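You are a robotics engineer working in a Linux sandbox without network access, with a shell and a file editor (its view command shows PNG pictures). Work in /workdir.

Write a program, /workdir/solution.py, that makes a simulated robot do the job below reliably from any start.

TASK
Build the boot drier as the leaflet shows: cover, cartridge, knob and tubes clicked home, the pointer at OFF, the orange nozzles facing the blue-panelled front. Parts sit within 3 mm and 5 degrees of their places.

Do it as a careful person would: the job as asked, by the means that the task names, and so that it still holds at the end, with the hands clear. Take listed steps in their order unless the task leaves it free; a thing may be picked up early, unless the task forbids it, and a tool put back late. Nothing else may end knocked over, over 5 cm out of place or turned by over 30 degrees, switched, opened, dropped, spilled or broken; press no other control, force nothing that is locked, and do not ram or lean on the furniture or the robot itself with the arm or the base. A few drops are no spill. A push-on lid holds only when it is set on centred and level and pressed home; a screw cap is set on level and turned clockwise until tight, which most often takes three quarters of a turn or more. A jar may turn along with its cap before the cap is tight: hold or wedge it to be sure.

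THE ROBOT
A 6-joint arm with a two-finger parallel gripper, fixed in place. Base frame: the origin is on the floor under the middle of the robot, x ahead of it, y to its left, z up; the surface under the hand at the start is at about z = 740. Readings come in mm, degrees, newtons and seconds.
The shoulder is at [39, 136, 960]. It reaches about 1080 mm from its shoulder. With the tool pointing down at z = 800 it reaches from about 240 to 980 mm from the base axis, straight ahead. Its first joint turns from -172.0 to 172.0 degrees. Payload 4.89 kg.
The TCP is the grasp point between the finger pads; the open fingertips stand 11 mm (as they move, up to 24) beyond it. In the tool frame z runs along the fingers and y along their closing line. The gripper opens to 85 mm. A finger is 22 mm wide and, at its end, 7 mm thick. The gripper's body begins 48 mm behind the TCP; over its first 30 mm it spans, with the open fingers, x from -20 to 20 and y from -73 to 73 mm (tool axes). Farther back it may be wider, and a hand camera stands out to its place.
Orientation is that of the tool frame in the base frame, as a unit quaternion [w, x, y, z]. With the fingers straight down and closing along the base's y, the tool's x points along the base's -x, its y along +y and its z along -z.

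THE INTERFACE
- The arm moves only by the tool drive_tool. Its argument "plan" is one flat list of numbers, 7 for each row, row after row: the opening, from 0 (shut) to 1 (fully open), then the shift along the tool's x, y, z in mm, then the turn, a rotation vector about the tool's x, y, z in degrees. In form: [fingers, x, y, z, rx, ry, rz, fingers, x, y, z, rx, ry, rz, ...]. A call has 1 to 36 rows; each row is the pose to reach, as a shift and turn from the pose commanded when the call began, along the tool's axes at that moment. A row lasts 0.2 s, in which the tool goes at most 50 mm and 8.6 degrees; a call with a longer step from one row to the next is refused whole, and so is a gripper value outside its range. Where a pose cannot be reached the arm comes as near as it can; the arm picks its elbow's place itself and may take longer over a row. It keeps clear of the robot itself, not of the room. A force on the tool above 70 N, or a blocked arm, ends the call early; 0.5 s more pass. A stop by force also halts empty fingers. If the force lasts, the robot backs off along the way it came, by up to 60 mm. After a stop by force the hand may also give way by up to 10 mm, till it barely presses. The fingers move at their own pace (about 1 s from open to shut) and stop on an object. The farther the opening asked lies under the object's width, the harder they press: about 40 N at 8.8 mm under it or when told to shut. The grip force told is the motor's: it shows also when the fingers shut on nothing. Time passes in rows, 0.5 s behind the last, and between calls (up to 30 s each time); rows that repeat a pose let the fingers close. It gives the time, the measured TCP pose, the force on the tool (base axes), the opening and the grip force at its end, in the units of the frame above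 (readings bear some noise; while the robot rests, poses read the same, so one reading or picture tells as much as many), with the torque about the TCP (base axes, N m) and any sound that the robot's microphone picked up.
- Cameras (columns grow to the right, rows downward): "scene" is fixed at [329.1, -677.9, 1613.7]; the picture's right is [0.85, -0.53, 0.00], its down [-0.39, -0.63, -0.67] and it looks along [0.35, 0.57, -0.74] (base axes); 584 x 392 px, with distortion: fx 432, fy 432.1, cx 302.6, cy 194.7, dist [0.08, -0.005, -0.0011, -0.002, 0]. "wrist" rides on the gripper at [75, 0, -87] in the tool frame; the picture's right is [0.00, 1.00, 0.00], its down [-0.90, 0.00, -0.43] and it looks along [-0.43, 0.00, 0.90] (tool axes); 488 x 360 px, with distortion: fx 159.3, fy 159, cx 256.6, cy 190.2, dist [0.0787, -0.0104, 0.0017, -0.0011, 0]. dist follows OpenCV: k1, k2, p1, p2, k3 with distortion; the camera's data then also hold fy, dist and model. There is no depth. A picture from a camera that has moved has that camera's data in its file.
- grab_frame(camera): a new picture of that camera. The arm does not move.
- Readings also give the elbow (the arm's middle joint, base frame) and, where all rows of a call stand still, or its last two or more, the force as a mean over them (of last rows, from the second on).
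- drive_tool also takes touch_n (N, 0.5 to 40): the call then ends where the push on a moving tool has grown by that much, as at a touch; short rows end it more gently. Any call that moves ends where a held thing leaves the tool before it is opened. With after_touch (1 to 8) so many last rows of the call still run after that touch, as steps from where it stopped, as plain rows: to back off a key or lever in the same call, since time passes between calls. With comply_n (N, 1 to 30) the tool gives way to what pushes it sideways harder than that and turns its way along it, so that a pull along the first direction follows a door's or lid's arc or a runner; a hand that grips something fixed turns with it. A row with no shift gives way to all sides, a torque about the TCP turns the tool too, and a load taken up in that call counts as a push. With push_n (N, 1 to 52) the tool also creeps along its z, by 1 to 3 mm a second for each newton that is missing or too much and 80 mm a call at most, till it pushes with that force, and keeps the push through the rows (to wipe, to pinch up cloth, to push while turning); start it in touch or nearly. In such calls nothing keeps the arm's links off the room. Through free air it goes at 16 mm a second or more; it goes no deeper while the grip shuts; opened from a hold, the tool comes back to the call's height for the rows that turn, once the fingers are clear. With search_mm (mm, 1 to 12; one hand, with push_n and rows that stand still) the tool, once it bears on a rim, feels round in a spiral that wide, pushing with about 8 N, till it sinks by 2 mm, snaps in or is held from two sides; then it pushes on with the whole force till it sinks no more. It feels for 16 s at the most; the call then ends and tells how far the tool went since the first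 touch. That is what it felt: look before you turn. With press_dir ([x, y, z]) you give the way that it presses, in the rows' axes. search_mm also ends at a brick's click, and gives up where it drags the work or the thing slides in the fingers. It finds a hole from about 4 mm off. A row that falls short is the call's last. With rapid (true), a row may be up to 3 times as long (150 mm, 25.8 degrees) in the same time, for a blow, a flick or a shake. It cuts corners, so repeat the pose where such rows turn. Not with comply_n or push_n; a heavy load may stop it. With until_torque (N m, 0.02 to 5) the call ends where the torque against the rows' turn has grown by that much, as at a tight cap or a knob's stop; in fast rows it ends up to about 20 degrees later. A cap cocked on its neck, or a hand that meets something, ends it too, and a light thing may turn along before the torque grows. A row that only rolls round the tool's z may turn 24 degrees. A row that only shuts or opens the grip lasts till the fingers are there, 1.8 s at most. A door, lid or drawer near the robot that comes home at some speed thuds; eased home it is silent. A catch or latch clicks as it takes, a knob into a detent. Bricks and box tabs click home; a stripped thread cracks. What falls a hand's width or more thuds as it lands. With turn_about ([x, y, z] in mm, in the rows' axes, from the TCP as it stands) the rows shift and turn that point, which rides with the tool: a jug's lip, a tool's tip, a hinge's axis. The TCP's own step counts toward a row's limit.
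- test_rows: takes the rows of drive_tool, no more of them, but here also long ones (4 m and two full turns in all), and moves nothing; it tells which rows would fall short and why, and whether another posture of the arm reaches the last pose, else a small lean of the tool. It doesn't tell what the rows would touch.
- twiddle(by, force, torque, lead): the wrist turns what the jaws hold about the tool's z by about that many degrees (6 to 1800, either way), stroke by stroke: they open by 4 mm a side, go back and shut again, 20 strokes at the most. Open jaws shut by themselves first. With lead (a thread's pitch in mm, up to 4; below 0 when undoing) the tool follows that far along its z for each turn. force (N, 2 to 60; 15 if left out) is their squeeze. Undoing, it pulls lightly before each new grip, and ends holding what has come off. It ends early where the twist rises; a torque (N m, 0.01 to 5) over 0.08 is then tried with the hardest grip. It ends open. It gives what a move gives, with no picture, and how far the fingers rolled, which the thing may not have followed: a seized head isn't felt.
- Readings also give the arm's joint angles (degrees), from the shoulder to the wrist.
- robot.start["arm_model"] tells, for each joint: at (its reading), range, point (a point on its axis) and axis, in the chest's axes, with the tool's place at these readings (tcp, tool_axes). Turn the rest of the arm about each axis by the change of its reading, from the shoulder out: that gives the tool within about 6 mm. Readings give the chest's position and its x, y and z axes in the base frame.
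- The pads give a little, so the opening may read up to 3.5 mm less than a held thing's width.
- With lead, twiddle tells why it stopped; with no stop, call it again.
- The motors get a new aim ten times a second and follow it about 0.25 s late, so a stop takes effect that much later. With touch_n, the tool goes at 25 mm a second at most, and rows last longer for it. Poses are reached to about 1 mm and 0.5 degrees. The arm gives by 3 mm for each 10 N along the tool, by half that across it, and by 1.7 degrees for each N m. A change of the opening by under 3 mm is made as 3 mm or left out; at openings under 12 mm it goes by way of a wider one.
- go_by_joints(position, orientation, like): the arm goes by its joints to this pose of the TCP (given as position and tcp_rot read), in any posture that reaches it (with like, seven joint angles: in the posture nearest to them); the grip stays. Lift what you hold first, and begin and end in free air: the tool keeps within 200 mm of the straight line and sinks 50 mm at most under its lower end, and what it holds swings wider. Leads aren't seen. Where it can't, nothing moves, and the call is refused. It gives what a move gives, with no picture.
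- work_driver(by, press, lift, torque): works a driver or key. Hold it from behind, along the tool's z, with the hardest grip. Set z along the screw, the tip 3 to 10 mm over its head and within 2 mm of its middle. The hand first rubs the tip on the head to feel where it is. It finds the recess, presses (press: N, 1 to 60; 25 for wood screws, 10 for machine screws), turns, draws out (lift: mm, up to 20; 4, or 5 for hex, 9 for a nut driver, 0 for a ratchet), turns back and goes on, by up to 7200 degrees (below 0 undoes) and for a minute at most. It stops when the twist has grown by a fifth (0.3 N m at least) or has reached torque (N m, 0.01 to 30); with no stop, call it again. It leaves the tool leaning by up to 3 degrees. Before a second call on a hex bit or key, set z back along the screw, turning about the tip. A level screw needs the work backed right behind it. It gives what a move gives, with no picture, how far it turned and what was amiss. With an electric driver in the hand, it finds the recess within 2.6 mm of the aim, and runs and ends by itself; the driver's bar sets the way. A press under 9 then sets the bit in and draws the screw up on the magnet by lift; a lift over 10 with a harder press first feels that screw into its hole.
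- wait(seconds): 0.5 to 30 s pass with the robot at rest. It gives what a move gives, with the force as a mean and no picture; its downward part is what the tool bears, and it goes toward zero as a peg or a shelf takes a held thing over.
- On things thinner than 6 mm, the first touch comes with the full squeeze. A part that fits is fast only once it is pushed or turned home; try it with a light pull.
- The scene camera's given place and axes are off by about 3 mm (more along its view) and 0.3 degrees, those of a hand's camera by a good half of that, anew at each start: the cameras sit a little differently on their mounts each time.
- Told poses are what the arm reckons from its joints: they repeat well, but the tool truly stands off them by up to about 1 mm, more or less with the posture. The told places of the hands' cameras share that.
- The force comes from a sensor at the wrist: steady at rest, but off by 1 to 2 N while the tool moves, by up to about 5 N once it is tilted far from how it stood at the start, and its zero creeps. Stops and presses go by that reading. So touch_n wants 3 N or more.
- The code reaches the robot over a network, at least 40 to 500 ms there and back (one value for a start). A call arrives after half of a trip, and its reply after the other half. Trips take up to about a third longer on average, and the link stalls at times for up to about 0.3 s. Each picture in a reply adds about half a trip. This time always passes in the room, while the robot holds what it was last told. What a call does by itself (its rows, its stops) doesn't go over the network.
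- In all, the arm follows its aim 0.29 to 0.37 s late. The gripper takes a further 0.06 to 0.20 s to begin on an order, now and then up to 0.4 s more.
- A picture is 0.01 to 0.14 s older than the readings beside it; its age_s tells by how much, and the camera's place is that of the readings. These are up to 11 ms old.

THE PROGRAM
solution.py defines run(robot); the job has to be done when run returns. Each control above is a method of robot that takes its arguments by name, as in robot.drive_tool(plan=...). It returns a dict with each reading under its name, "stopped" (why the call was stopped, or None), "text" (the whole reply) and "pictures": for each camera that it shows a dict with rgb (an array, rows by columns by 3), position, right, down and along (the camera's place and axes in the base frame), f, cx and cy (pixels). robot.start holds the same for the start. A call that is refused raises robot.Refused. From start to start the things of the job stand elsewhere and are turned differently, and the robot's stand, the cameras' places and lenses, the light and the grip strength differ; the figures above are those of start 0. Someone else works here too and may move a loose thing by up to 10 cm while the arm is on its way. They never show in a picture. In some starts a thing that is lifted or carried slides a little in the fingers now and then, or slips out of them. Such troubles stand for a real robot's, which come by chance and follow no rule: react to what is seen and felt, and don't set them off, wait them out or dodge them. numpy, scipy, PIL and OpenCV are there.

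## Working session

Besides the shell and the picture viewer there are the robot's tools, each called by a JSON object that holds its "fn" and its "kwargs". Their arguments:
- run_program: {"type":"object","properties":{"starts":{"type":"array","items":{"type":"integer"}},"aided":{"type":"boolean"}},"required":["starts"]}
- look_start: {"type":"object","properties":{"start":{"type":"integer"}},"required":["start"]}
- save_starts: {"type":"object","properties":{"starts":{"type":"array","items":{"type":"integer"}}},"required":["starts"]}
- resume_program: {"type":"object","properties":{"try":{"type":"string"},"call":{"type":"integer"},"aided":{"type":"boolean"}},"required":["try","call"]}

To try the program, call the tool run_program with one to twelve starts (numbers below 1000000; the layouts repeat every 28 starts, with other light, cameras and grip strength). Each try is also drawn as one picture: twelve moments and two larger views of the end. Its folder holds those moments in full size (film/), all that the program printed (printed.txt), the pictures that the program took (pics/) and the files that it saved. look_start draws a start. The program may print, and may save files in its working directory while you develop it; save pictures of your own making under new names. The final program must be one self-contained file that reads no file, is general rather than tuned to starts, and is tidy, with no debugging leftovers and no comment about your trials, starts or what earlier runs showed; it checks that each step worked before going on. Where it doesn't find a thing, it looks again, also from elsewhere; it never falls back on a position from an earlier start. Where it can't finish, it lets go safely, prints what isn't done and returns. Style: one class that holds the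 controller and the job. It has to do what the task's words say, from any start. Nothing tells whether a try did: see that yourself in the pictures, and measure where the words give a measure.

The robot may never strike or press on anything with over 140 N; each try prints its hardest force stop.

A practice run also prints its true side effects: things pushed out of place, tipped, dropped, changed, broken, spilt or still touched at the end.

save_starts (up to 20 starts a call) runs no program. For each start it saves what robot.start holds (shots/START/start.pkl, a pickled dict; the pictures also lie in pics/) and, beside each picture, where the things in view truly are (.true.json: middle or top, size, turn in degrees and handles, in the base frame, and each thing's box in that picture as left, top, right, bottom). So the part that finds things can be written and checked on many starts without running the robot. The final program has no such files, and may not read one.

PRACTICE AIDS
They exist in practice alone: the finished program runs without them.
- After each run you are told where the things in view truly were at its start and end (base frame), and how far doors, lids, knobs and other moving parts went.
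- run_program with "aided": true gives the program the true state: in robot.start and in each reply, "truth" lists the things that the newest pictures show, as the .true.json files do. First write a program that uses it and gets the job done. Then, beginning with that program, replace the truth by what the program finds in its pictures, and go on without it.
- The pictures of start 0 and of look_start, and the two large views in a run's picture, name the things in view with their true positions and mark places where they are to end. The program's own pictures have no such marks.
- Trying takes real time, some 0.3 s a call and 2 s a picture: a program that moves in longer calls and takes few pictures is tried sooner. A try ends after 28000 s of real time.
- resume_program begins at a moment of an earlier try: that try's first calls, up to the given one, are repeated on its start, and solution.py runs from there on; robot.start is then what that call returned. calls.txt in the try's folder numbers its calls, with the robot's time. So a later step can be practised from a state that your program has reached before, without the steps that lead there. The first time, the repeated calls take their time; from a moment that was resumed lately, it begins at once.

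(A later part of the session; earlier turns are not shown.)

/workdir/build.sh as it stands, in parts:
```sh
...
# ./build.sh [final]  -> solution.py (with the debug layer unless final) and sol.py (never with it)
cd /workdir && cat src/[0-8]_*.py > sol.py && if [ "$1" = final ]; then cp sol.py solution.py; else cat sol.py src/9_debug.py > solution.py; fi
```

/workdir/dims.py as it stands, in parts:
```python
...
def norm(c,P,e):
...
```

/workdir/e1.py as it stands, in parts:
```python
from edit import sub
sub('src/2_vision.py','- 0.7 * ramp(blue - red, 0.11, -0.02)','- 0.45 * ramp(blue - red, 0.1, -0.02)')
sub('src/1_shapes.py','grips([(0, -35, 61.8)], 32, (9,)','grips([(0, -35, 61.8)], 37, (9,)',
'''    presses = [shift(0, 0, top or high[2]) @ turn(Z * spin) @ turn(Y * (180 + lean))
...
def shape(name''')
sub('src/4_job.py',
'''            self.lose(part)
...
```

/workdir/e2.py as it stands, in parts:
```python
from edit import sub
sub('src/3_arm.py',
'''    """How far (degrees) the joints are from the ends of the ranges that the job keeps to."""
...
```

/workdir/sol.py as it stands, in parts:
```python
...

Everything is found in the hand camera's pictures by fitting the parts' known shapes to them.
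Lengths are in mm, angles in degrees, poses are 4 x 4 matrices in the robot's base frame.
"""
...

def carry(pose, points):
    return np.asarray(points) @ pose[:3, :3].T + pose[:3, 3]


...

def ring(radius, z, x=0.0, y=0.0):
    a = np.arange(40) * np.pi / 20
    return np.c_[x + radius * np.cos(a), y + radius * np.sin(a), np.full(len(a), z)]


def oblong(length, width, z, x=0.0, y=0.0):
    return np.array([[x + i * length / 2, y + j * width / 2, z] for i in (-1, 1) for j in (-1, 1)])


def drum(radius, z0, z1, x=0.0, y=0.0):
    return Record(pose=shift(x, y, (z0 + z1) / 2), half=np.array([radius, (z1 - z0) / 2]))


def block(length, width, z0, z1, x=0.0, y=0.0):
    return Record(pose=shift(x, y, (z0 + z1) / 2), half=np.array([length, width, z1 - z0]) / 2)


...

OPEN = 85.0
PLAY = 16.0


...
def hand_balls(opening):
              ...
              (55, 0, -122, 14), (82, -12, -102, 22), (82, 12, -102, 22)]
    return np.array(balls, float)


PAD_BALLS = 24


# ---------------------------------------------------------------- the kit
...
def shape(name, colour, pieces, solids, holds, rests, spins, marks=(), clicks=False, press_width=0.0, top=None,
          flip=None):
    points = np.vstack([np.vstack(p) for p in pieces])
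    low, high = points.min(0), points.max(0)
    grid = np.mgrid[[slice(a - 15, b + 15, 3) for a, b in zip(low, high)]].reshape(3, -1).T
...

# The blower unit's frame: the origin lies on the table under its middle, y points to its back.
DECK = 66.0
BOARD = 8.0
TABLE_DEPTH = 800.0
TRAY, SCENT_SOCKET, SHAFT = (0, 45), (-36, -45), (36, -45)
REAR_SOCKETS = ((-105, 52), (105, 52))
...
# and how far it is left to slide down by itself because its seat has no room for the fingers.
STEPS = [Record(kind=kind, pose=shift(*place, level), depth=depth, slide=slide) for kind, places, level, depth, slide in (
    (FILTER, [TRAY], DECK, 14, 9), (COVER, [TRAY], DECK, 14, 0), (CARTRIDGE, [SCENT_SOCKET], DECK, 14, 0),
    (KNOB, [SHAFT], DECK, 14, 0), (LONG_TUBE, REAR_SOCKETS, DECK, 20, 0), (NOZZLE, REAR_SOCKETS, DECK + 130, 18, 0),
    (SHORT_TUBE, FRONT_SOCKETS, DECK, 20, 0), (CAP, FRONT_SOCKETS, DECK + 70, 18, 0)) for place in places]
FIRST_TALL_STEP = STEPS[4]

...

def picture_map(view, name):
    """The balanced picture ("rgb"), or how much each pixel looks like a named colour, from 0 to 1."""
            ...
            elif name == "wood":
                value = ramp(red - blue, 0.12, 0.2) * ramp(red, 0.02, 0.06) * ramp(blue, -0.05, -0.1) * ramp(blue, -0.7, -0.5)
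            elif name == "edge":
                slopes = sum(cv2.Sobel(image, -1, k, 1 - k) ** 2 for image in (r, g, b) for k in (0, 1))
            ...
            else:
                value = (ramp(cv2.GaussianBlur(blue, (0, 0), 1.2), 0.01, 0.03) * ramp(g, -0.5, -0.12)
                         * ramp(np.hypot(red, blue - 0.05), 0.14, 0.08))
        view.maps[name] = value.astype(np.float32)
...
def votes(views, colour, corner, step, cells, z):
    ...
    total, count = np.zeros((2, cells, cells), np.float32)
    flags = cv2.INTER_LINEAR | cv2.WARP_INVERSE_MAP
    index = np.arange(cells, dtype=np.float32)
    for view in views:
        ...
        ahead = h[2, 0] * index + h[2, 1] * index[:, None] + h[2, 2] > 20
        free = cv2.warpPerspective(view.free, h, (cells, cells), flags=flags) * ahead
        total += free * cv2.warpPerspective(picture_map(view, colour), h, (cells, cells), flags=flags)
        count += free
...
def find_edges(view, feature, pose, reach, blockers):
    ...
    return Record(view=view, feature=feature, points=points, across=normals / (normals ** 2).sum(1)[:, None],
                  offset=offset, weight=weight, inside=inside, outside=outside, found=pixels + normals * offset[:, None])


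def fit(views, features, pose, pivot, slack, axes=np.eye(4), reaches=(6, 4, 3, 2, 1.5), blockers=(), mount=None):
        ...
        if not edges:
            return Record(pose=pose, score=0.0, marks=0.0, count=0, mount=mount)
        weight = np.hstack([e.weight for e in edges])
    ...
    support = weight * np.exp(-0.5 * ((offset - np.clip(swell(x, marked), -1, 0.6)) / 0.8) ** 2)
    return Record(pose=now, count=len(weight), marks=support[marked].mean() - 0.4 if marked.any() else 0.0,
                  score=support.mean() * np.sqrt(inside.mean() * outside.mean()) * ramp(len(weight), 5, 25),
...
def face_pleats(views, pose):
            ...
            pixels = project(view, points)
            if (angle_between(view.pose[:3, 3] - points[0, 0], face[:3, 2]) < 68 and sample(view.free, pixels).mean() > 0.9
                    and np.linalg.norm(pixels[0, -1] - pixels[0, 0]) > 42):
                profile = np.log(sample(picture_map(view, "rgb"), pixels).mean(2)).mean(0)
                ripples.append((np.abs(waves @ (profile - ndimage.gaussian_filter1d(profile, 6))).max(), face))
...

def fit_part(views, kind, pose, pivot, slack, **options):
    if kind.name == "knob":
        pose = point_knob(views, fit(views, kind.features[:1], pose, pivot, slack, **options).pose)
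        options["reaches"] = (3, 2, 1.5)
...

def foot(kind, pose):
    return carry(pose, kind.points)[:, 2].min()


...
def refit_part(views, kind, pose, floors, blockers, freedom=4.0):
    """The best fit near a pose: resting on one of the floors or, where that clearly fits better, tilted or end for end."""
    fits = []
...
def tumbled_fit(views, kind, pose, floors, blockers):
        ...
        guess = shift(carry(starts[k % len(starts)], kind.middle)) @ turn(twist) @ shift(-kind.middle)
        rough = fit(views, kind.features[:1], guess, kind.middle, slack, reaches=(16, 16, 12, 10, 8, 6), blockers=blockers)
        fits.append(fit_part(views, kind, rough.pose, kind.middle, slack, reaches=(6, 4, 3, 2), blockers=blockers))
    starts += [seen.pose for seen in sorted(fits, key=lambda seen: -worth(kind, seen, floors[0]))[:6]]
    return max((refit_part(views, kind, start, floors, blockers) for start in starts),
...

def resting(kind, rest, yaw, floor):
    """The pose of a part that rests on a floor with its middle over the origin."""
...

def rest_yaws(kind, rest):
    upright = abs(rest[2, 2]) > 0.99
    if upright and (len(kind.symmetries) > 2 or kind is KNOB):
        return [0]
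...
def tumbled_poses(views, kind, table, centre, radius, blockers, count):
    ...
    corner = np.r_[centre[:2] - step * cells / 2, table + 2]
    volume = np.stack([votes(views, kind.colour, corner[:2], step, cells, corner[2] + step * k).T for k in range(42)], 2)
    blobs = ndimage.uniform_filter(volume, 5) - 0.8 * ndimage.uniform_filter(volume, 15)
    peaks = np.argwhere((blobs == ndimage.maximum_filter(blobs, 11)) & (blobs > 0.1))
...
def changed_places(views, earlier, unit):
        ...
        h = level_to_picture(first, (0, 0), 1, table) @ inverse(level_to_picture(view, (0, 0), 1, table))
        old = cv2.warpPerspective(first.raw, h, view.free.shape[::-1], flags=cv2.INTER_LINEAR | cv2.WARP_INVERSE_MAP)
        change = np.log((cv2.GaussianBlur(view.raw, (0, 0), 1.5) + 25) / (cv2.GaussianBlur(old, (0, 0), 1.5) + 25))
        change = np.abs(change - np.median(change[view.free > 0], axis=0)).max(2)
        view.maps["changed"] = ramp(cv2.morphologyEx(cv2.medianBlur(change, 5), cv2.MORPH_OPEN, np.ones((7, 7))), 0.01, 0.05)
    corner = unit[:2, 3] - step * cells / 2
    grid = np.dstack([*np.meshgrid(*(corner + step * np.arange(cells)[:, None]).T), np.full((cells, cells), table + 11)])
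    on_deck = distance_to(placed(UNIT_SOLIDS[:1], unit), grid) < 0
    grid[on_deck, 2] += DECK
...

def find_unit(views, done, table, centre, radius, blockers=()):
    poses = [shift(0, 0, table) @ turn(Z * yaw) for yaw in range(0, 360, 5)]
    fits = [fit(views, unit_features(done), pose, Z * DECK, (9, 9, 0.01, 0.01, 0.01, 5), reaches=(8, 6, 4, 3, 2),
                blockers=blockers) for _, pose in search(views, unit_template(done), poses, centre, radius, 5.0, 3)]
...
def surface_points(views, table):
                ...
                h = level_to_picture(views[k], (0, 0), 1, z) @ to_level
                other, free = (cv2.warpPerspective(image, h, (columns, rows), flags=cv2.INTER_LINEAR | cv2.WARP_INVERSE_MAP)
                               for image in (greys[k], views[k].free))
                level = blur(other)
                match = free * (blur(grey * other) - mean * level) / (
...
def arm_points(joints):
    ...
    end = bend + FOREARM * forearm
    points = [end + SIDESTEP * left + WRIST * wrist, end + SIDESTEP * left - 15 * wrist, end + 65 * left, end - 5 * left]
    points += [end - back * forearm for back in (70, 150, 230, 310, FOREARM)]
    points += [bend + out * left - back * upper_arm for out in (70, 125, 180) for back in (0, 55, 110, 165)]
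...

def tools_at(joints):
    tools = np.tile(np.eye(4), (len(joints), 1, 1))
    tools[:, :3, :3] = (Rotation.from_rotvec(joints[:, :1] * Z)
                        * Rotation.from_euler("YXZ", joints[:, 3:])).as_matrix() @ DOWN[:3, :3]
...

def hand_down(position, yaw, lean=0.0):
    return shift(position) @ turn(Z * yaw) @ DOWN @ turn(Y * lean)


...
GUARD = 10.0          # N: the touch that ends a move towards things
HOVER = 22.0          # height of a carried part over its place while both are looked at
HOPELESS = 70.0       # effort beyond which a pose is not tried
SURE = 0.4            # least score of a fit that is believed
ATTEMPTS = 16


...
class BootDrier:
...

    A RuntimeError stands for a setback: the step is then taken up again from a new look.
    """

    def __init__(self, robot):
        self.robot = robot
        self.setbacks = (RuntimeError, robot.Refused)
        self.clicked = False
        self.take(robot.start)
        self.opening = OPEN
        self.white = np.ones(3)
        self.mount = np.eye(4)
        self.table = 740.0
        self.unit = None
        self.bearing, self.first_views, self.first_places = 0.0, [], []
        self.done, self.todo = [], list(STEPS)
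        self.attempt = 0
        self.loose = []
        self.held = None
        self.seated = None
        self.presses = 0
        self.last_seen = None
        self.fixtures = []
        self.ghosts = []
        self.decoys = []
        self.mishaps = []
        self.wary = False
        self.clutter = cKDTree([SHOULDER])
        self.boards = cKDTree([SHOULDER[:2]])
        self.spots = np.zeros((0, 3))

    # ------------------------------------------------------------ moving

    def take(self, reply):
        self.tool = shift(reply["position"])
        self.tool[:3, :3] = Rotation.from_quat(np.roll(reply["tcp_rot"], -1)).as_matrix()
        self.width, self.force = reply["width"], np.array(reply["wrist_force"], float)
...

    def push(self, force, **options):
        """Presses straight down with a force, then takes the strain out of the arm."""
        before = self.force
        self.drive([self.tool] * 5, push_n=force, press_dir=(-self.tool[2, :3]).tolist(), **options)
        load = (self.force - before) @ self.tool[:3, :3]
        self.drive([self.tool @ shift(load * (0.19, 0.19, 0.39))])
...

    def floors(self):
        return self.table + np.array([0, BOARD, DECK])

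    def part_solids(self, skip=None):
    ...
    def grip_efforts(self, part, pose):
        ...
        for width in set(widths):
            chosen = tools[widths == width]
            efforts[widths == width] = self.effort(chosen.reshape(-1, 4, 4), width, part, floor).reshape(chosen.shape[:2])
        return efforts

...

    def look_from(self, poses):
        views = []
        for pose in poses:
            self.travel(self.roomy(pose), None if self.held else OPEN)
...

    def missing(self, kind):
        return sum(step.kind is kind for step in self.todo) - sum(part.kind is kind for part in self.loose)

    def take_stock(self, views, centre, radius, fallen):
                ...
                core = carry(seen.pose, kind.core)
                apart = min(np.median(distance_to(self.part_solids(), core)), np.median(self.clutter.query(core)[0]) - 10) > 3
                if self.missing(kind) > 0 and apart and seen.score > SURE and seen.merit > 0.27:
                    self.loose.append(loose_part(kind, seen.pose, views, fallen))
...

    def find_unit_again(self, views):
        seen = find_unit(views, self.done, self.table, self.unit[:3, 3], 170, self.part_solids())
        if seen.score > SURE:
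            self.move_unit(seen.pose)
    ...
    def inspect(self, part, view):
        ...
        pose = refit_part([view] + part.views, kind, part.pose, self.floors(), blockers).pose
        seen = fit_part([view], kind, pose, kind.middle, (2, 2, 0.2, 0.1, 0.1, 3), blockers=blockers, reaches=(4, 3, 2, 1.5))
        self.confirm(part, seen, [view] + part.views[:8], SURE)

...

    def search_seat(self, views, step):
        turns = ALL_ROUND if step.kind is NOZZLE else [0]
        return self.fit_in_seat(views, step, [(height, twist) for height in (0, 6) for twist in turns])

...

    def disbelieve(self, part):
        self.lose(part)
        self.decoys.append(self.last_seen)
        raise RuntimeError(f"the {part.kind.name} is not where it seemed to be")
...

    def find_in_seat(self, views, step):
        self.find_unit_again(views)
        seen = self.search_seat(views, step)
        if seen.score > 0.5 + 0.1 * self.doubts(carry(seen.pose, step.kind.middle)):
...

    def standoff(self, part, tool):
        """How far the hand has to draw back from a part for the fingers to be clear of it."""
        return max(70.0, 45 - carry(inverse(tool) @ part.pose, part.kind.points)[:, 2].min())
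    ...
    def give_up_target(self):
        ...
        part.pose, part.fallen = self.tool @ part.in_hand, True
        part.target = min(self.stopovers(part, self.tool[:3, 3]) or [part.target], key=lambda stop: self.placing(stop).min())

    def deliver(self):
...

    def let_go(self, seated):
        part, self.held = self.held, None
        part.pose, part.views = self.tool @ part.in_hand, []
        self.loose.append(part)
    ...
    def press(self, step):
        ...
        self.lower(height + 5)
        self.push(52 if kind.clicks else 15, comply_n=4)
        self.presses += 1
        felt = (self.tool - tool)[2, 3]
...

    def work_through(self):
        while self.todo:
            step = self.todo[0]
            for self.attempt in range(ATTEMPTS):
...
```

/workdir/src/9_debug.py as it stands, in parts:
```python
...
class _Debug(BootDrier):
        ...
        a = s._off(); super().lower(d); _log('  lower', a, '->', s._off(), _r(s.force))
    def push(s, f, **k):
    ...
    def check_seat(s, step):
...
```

View /workdir/tmp/b.png

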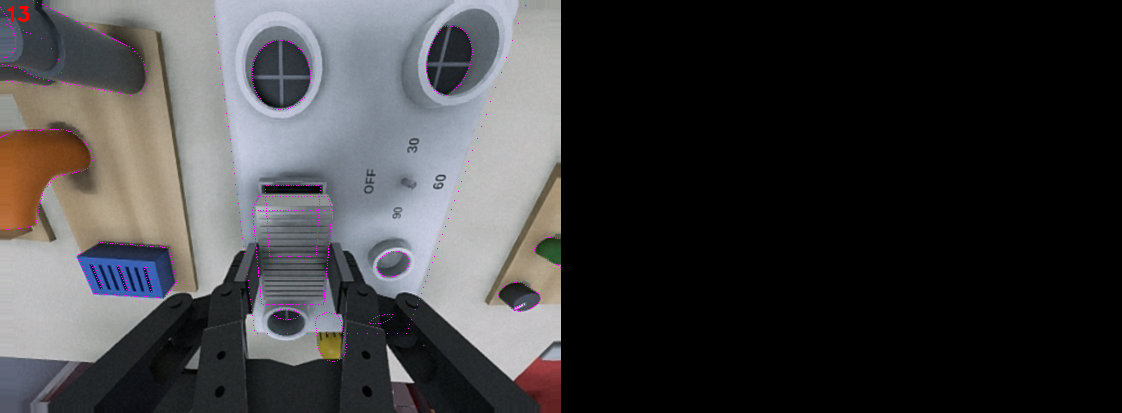

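```bash
cd /workdir; cat dev.py | sed -n 1,60p | grep -n "def load_run" -A22; cat > t57.py <<'E'
import sol
from sol import *; from dev import *
import glob,sys
def fp(views, kind, pose, pivot, slack, **o): return fit(views, kind.features, pose, pivot, slack, **o)
sol.fit_part=fp
for d in sorted(glob.glob('runs/03[01]_*')):
    run=d[5:]
    try: P=pickle.load(open(d+'/pics.pkl','rb'))
    except Exception: continue
    g=load_run(run)
    for i,p in enumerate(P):
        if p['held'] and p['held'][0]=='filter':
            s=g(i+1); b=Record(held=Record(kind=FILTER,in_hand=p['held'][1]),tool=s.tool)
            T=[t for t in P[min(i,len(P)-1)]['truth'] if t['name']=='air filter']
            if not T: continue
            e0=carry(s.tool@b.held.in_hand,FILTER.middle)-T[0]['centre']
            BootDrier.track_held(b,s.view)
            e1=carry(s.tool@b.held.in_hand,FILTER.middle)-T[0]['centre']
            print(run,i+1,e0.round(1),e1.round(1),round(wrap(2*(heading((s.tool@b.held.in_hand)[:,0])-T[0]['yaw']))/2,1),round(angle_between((s.tool@b.held.in_hand)[:3,2],Z),1))
E
python3 t57.py
```

```text
31:def load_run(run):
32-    """list of records (index 1..) with view and the state at each look"""
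33-    import sol
34-    L=pickle.load(open(f'/workdir/runs/{run}/pics.pkl','rb')); F=sorted(glob.glob(f'/workdir/runs/{run}/pics/*_wrist.png'))
35-    K={k.name:k for k in (sol.FILTER,sol.COVER,sol.CARTRIDGE,sol.KNOB,sol.CAP,sol.LONG_TUBE,sol.SHORT_TUBE,sol.NOZZLE)}
36-    white=L[-1]['white']; mount=L[-1]['mount']
37-    def get(i):
38-        d=sol.Record(**L[i-1]); d.view=sol.make_view(pic(F[i]),white,mount,d.tool,np.clip(d.width,0,85))
39-        d.loose=[sol.Record(kind=K[n],pose=p,views=[]) for n,p in d.loose]
40-        if d.held: d.held=sol.Record(kind=K[d.held[0]],in_hand=d.held[1])
41-        d.things=[(p.kind.features,p.pose) for p in d.loose]+([(d.held.kind.features,d.tool@d.held.in_hand)] if d.held else [])
42-        if d.unit is not None: d.things.append((sol.unit_features(sol.STEPS[:d.done]),d.unit))
43-        return d
44-    return get
45-def crop(v,items,point,half=60,k=3):
46-    import sol
47-    I=show(v,items,k,False); c=(sol.project(v,np.array(point,float))+.5)*k-.5
48-    return cv2.getRectSubPix(I,(2*half*k,2*half*k),(float(c[0]),float(c[1])))
49-def true_of(d,name):
50-    return [t for t in d.truth if NAMES.get(t['name'])==name]
030_start62 13 [ 0.2 -1.1  1.1] [ 1.1 -0.5  1.4] 0.2 0.3
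030_start63 13 [-0.6 -0.7  0.7] [-1.4 -0.2 -1.8] 1.1 0.7
030_start64 13 [-0.5  0.1  0.2] [-6.8  1.1  0.7] -0.0 0.2
030_start65 13 [ 0.9 -0.4 -0.4] [0.5 0.1 0.2] 0.3 0.2
030_start66 13 [-0.4  0.2  6.5] [-0.  -0.7  3. ] -0.2 0.2
030_start67 13 [-0.2 -1.9 -0.3] [-0.8 -1.4  0.9] -0.6 0.4
030_start68 21 [0.6 1.4 0.1] [1.1 1.6 0.4] -0.0 0.4
030_start69 13 [0.1 0.9 0.8] [0.6 1.  1.6] 0.1 0.2
030_start70 13 [1.5 0.4 1.8] [1.  0.5 1.7] -0.5 0.6
030_start72 13 [ 0.1 -0.7  0.4] [0.1 0.1 0.9] 0.5 0.2
030_start73 13 [-0.2 -0.9  0.2] [0.6 0.4 0.7] 0.1 0.3
031_start66 26 [-0.7  0.4  0.9] [-1.2  0.2  1.5] 0.2 0.4
031_start66 27 [-5.3  1.4 -8.4] [-1.2  1.6 -5.8] -1.2 17.6
031_start68 13 [1.1 1.3 1.2] [ 0.3  1.4 -1.6] -0.5 0.1
031_start71 13 [ 0.6 -1.   1.3] [ 0.1 -1.6  2.2] -0.2 0.2
031_start74 13 [-0.2 -0.5  0.3] [0.1 0.4 0.8] 0.1 0.5
031_start75 13 [-0.1  1.6  0.6] [-0.5  1.5  2. ] -0.0 0.4
031_start76 13 [ 0.1 -0.8  0.1] [ 1.4 -0.4  1.7] -0.5 0.5
031_start77 13 [-0.   0.5 -0.1] [-0.3  1.6  0.4] -0.2 0.4
031_start78 13 [ 0.9 -1.   0.6] [-0.1 -1.5  0.9] -0.2 0.2
031_start79 13 [ 0.5  1.3 -0.5] [1.  1.5 0.9] 0.2 0.1
031_start80 13 [-0.3  1.2  4.2] [1.2 1.3 1.5] 0.2 0.3
031_start81 13 [-0.2  0.   0.7] [-0.6  0.2 -1.2] 0.2 0.3
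031_start82 13 [-1.1  0.6  6.1] [ 0.2 -0.2  3.6] -0.3 0.5
```

```bash
cd /workdir; cp -r src tmp/src_031; python3 - <<'E'
from edit import sub
sub('src/1_shapes.py',
'''Everything is found in the hand camera's pictures by fitting the parts' known shapes to them.
Lengths''','''Everything is found in the cameras' pictures by fitting the parts' known shapes to them. The functions
hold that geometry; the class BootDrier moves the robot and does the job.
Lengths''',
'''OPEN = 85.0
PLAY = 16.0
''','''OPEN = 85.0           # the widest opening
PLAY = 16.0           # how much wider than a part the fingers open round it
PAD_BALLS = 24        # how many of the hand's balls fill the finger pads
''',
'''    return np.array(balls, float)


PAD_BALLS = 24

''','''    return np.array(balls, float)

''',
'''def ring(radius, z, x=0.0, y=0.0):
''','''def ring(radius, z, x=0.0, y=0.0):
    """Points round a level circle."""
''',
'''def oblong(length, width, z, x=0.0, y=0.0):
''','''def oblong(length, width, z, x=0.0, y=0.0):
    """The corners of a level rectangle."""
''',
'''def drum(radius, z0, z1, x=0.0, y=0.0):
''','''def drum(radius, z0, z1, x=0.0, y=0.0):
    """An upright solid cylinder."""
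''',
'''def block(length, width, z0, z1, x=0.0, y=0.0):
''','''def block(length, width, z0, z1, x=0.0, y=0.0):
    """An upright solid box."""
''',
'''def carry(pose, points):
''','''def carry(pose, points):
    """The points, carried from a pose's own frame into the frame that it is given in."""
''',
'''          flip=None):
''','''          flip=None):
    """A kind of part: how it looks, the room it takes, how it can lie, be held and be pressed, and its symmetry."""
''',
'''STEPS = [Record(kind=kind, pose=shift(*place, level), depth=depth, slide=slide) for kind, places, level, depth, slide in (
    (FILTER, [TRAY], DECK, 14, 9), (COVER, [TRAY], DECK, 14, 0), (CARTRIDGE, [SCENT_SOCKET], DECK, 14, 0),
    (KNOB, [SHAFT], DECK, 14, 0), (LONG_TUBE, REAR_SOCKETS, DECK, 20, 0), (NOZZLE, REAR_SOCKETS, DECK + 130, 18, 0),
    (SHORT_TUBE, FRONT_SOCKETS, DECK, 20, 0), (CAP, FRONT_SOCKETS, DECK + 70, 18, 0)) for place in places]
FIRST_TALL_STEP = STEPS[4]''',
'''LEAFLET = ((FILTER, [TRAY], DECK, 14, 9),
           (COVER, [TRAY], DECK, 14, 0),
           (CARTRIDGE, [SCENT_SOCKET], DECK, 14, 0),
           (KNOB, [SHAFT], DECK, 14, 0),
           (LONG_TUBE, REAR_SOCKETS, DECK, 20, 0),
           (NOZZLE, REAR_SOCKETS, DECK + 130, 18, 0),
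           (SHORT_TUBE, FRONT_SOCKETS, DECK, 20, 0),
           (CAP, FRONT_SOCKETS, DECK + 70, 18, 0))
STEPS = [Record(kind=kind, pose=shift(*place, level), depth=depth, slide=slide)
         for kind, places, level, depth, slide in LEAFLET for place in places]
FIRST_TALL_STEP = next(step for step in STEPS if step.kind is LONG_TUBE)''',
'''# The blower unit's frame: the origin lies on the table under its middle, y points to its back.
DECK = 66.0
BOARD = 8.0
TABLE_DEPTH = 800.0
''','''BOARD = 8.0           # thickness of the boards that the parts come on
TABLE_DEPTH = 800.0   # from the table's front edge to the wall

# The blower unit's frame: the origin lies on the table under its middle, y points to its back, where OFF is.
# Parts in their places are turned as the unit is.
DECK = 66.0
''')
sub('src/2_vision.py',
'''                value = ramp(red - blue, 0.12, 0.2) * ramp(red, 0.02, 0.06) * ramp(blue, -0.05, -0.1) * ramp(blue, -0.7, -0.5)
''','''                value = (ramp(red - blue, 0.12, 0.2) * ramp(red, 0.02, 0.06)
                         * ramp(blue, -0.05, -0.1) * ramp(blue, -0.7, -0.5))
''',
'''            else:
                value = (ramp(cv2.GaussianBlur(blue''','''            else:  # white
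                value = (ramp(cv2.GaussianBlur(blue''',
'''                  offset=offset, weight=weight, inside=inside, outside=outside, found=pixels + normals * offset[:, None])''',
'''                  offset=offset, weight=weight, inside=inside, outside=outside,
                  found=pixels + normals * offset[:, None])''',
'''score=0.0, marks=0.0, count=0, mount=mount)''','''score=0.0, marks=0.0, mount=mount)''',
'''Record(pose=now, count=len(weight), marks=''','''Record(pose=now, marks=''',
'''            if (angle_between(view.pose[:3, 3] - points[0, 0], face[:3, 2]) < 68 and sample(view.free, pixels).mean() > 0.9
                    and np.linalg.norm(pixels[0, -1] - pixels[0, 0]) > 42):
''','''            slant = angle_between(view.pose[:3, 3] - points[0, 0], face[:3, 2])
            length = np.linalg.norm(pixels[0, -1] - pixels[0, 0])
            if slant < 68 and length > 42 and sample(view.free, pixels).mean() > 0.9:
''',
'''"""The best fit near a pose: resting on one of the floors or, where that clearly fits better, tilted or end for end."""''',
'''"""The best fit near a pose: resting on a floor or, where that clearly fits better, tilted or end for end."""''',
'''        rough = fit(views, kind.features[:1], guess, kind.middle, slack, reaches=(16, 16, 12, 10, 8, 6), blockers=blockers)
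''','''        rough = fit(views, kind.features[:1], guess, kind.middle, slack, reaches=(16, 16, 12, 10, 8, 6),
                    blockers=blockers)
''',
'''    volume = np.stack([votes(views, kind.colour, corner[:2], step, cells, corner[2] + step * k).T for k in range(42)], 2)
''','''    volume = np.dstack([votes(views, kind.colour, corner[:2], step, cells, corner[2] + step * k).T for k in range(42)])
''',
'''        view.maps["changed"] = ramp(cv2.morphologyEx(cv2.medianBlur(change, 5), cv2.MORPH_OPEN, np.ones((7, 7))), 0.01, 0.05)
''','''        change = cv2.morphologyEx(cv2.medianBlur(change, 5), cv2.MORPH_OPEN, np.ones((7, 7)))
        view.maps["changed"] = ramp(change, 0.01, 0.05)
''',
'''    grid = np.dstack([*np.meshgrid(*(corner + step * np.arange(cells)[:, None]).T), np.full((cells, cells), table + 11)])
''','''    xs, ys = np.meshgrid(*(corner + step * np.arange(cells)[:, None]).T)
    grid = np.dstack([xs, ys, np.full_like(xs, table + 11)])
''',
'''                other, free = (cv2.warpPerspective(image, h, (columns, rows), flags=cv2.INTER_LINEAR | cv2.WARP_INVERSE_MAP)
                               for image in (greys[k], views[k].free))
''','''                other, free = (warped(image, h, (columns, rows)) for image in (greys[k], views[k].free))
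''',
'''        old = cv2.warpPerspective(first.raw, h, view.free.shape[::-1], flags=cv2.INTER_LINEAR | cv2.WARP_INVERSE_MAP)
''','''        old = warped(first.raw, h, view.free.shape[::-1])
''',
'''    flags = cv2.INTER_LINEAR | cv2.WARP_INVERSE_MAP
''','',
'''cv2.warpPerspective(view.free, h, (cells, cells), flags=flags) * ahead''','''warped(view.free, h, (cells, cells)) * ahead''',
'''cv2.warpPerspective(picture_map(view, colour), h, (cells, cells), flags=flags)''','''warped(picture_map(view, colour), h, (cells, cells))''',
'''def picture_map(view, name):''','''def warped(image, homography, size):
    """A new image whose pixels are taken from where the homography sends them."""
    return cv2.warpPerspective(image, homography, size, flags=cv2.INTER_LINEAR | cv2.WARP_INVERSE_MAP)


def picture_map(view, name):''',
'''def fit_part(views, kind, pose, pivot, slack, **options):
''','''def fit_part(views, kind, pose, pivot, slack, **options):
    """As fit, for all the features of a kind of part."""
''',
'''def foot(kind, pose):
''','''def foot(kind, pose):
    """The height of a part's lowest point."""
''',
'''def rest_yaws(kind, rest):
''','''def rest_yaws(kind, rest):
    """The turns on the floor in which a resting part's outlines differ."""
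''',
'''def find_unit(views, done, table, centre, radius, blockers=()):
''','''def find_unit(views, done, table, centre, radius, blockers=()):
    """The best fit of the unit within a radius of a centre, turned in any way."""
''',
'''def resting(kind, rest, yaw, floor):''','''# ---------------------------------------------------------------- finding things

def resting(kind, rest, yaw, floor):''')
sub('src/3_arm.py',
'''    points = [end + SIDESTEP * left + WRIST * wrist, end + SIDESTEP * left - 15 * wrist, end + 65 * left, end - 5 * left]
''','''    points = [end + SIDESTEP * left + out * wrist for out in (WRIST, -15)] + [end + 65 * left, end - 5 * left]
''',
'''def tools_at(joints):
''','''def tools_at(joints):
    """The tool's pose for each row of joints."""
''',
'''def hand_down(position, yaw, lean=0.0):
''','''def hand_down(position, yaw, lean=0.0):
    """A tool pose with the fingers down, or leaning about their closing line."""
''')
sub('src/4_job.py',
'''ATTEMPTS = 16
''','''ATTEMPTS = 16         # per step of the leaflet
''',
'''    A RuntimeError stands for a setback: the step is then taken up again from a new look.
''','''    A RuntimeError stands for a setback, as does a refused call or a picture that leaves nothing to work on:
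    the step is then taken up again from a new look.
''',
'''        self.setbacks = (RuntimeError, robot.Refused)
        self.clicked = False
        self.take(robot.start)
        self.opening = OPEN
        self.white = np.ones(3)
        self.mount = np.eye(4)
        self.table = 740.0
        self.unit = None
        self.bearing, self.first_views, self.first_places = 0.0, [], []
        self.done, self.todo = [], list(STEPS)
        self.attempt = 0
        self.loose = []
        self.held = None
        self.seated = None
        self.presses = 0
        self.last_seen = None
        self.fixtures = []
        self.ghosts = []
        self.decoys = []
        self.mishaps = []
        self.wary = False
        self.clutter = cKDTree([SHOULDER])
        self.boards = cKDTree([SHOULDER[:2]])
        self.spots = np.zeros((0, 3))
''','''        self.setbacks = (RuntimeError, robot.Refused, ValueError)
        self.opening = OPEN                     # as asked of the fingers
        self.white = np.ones(3)                 # the table's colour in the hand camera
        self.mount = np.eye(4)                  # that camera's true pose, from its told one

        self.table = 740.0
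        self.unit = None
        self.bearing = 0.0                      # of the working area, from the robot
        self.first_views, self.first_places = [], []
        self.fixtures = []                      # solids that stay: leaflet, pegs, wall and robot
        self.clutter = cKDTree([SHOULDER])      # points on other people's things
        self.boards = cKDTree([SHOULDER[:2]])
        self.spots = np.zeros((0, 3))           # bare table: x, y and the room round it

        self.done, self.todo = [], list(STEPS)
        self.loose = []                         # parts that are known and not yet fixed
        self.held = None
        self.seated = None                      # the loose part that stands in its seat
        self.attempt, self.presses, self.clicked = 0, 0, False

        self.last_seen = None                   # where a lost part was
        self.ghosts = []                        # solids that may be there
        self.decoys = []                        # places where a part was looked for in vain
        self.mishaps = []                       # tool poses that went wrong in this step
        self.wary = False
        self.take(robot.start)
''',
'''    def take(self, reply):
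''','''    def take(self, reply):
        """Notes a reply's readings, and whether a click was heard."""
''',
'''    def push(self, force, **options):
        """Presses straight down with a force, then takes the strain out of the arm."""
        before = self.force
        self.drive([self.tool] * 5, push_n=force, press_dir=(-self.tool[2, :3]).tolist(), **options)
''','''    def push(self, *forces, **options):
        """Presses straight down with each force in turn until it clicks, then takes the strain out of the arm."""
        before = self.force
        for force in forces:
            self.drive([self.tool] * 5, push_n=force, press_dir=(-self.tool[2, :3]).tolist(), **options)
            if self.clicked:
                break
''',
'''        self.push(52 if kind.clicks else 15, comply_n=4)
''','''        self.push(*(PRESSES if kind.clicks else [15]), comply_n=4)
''',
'''HOVER = 22.0 ''','''PRESSES = 34, 43, 52  # N: a part that clicks is pressed no harder than it needs
HOVER = 22.0 ''',
'''            chosen = tools[widths == width]
            efforts[widths == width] = self.effort(chosen.reshape(-1, 4, 4), width, part, floor).reshape(chosen.shape[:2])
''','''            rows = widths == width
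            efforts[rows] = self.effort(tools[rows].reshape(-1, 4, 4), width, part, floor).reshape(rows.sum(), -1)
''',
'''                apart = min(np.median(distance_to(self.part_solids(), core)), np.median(self.clutter.query(core)[0]) - 10) > 3
''','''                apart = (np.median(distance_to(self.part_solids(), core)) > 3
                         and np.median(self.clutter.query(core)[0]) > 13)
''',
'''        seen = fit_part([view], kind, pose, kind.middle, (2, 2, 0.2, 0.1, 0.1, 3), blockers=blockers, reaches=(4, 3, 2, 1.5))
''','''        seen = fit_part([view], kind, pose, kind.middle, (2, 2, 0.2, 0.1, 0.1, 3), reaches=(4, 3, 2, 1.5),
                        blockers=blockers)
''',
'''        part.target = min(self.stopovers(part, self.tool[:3, 3]) or [part.target], key=lambda stop: self.placing(stop).min())
''','''        stops = self.stopovers(part, self.tool[:3, 3]) or [part.target]
        part.target = min(stops, key=lambda stop: self.placing(stop).min())
''',
'''    def standoff(self, part, tool):
''','''    @staticmethod
    def standoff(part, tool):
''',
'''    def floors(self):
''','''    def floors(self):
        """The heights at which a part can lie: on the table, on a board and on the unit's deck."""
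''',
'''    def missing(self, kind):
''','''    def missing(self, kind):
        """How many parts of a kind are still needed and not known."""
''',
'''    def look_from(self, poses):
''','''    def look_from(self, poses):
        """A view from each of the poses, or from as near to it as there is room."""
''',
'''    def search_seat(self, views, step):
''','''    def search_seat(self, views, step):
        """The best fit of a part in a step's seat, home or not, and turned in any way."""
''',
'''    def disbelieve(self, part):
''','''    def disbelieve(self, part):
        """Gives a part up for lost, and trusts its place less from now on."""
''',
'''    def find_in_seat(self, views, step):
''','''    def find_in_seat(self, views, step):
        """Notes a part that the views show in a step's seat."""
''',
'''    def let_go(self, seated):
''','''    def let_go(self, seated):
        """Releases the part, in its seat or on the table, and draws the hand back."""
''',
'''    def work_through(self):
''','''    def work_through(self):
        """Does the open steps in their order, each until it is seen to be done."""
''',
'''    def find_unit_again(self, views):
''','''    def find_unit_again(self, views):
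        """Looks for the unit round its last place."""
''')
sub('src/9_debug.py','''def push(s, f, **k):
        super().push(f, **k); _log('  push', f,''','''def push(s, *f, **k):
        super().push(*f, **k); _log('  push', f,''')
E
./build.sh final; awk 'length > 120 {print FILENAME": "FNR": "length}' solution.py; python3 -c "
import sol, pickle
b=sol.BootDrier(sol.Record(start=pickle.load(open('shots/0/start.pkl','rb')),Refused=KeyError)); print(b.tool.round(1))"; wc solution.py; cat > t58.py <<'E'
from t46 import *
import time; t=time.time()
b,g=state('031_start82',12); print(len(b.fixtures),len(b.spots),len(b.clutter.data))
b.todo=list(STEPS); old=b.loose; b.loose=[]; b.take_stock([g(i).view for i in range(1,9)],b.unit[:3,3],640,False); print([(p.kind.name,carry(p.pose,p.kind.middle).round()) for p in b.loose])
print(b.choose_grip(b.loose[-1],STEPS[0])[:2])
V=[g(i).view for i in range(1,9)]; print(changed_places(V,V,b.unit)); print(tumbled_poses(V,CAP,b.table,b.unit[:3,3],400,placed(UNIT_SOLIDS,b.unit),2)[0][0]); print(face_pleats([g(12).view],b.loose[-1].pose).round(1)); print(time.time()-t)
E
python3 t58.py
```

```text
[[-1.0000e+00 -0.0000e+00  0.0000e+00  4.6560e+02]
 [-0.0000e+00  1.0000e+00 -0.0000e+00  1.9890e+02]
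 [ 0.0000e+00 -0.0000e+00 -1.0000e+00  1.0954e+03]
 [ 0.0000e+00  0.0000e+00  0.0000e+00  1.0000e+00]]
 1751 11756 93388 solution.py
9 1295 3217
[('long tube', array([ 691., -546.,  824.])), ('long tube', array([651.,  70., 824.])), ('short tube', array([ 680., -473.,  794.])), ('short tube', array([653.,  -4., 794.])), ('nozzle', array([ 599., -559.,  790.])), ('nozzle', array([558.,  68., 790.])), ('cap', array([ 346., -246.,  769.])), ('cap', array([783., 142., 769.])), ('cover', array([437.,  27., 764.])), ('cartridge', array([ 527., -495.,  773.])), ('knob', array([ 450., -495.,  759.])), ('filter', array([ 595., -448.,  760.]))]
(array([[ 1.00000000e+00, -1.22464680e-16, -1.22464680e-16,
         2.28556004e-15],
       [-1.22464680e-16, -1.00000000e+00,  1.49975978e-32,
        -2.79900379e-31],
       [-1.22464680e-16,  0.00000000e+00, -1.00000000e+00,
         3.26630140e+01],
       [ 0.00000000e+00,  0.00000000e+00,  0.00000000e+00,
         1.00000000e+00]]), 44)
[]
0.9219384644175157
[[ 8.000e-01 -6.000e-01 -0.000e+00  5.957e+02]
 [ 6.000e-01  8.000e-01  2.000e-01 -4.508e+02]
 [-1.000e-01 -2.000e-01  1.000e+00  7.491e+02]
 [ 0.000e+00  0.000e+00  0.000e+00  1.000e+00]]
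40.51539993286133
```

```bash
cd /workdir; cp solution.py tmp/sol_033.py
```

```text
(no output)
```

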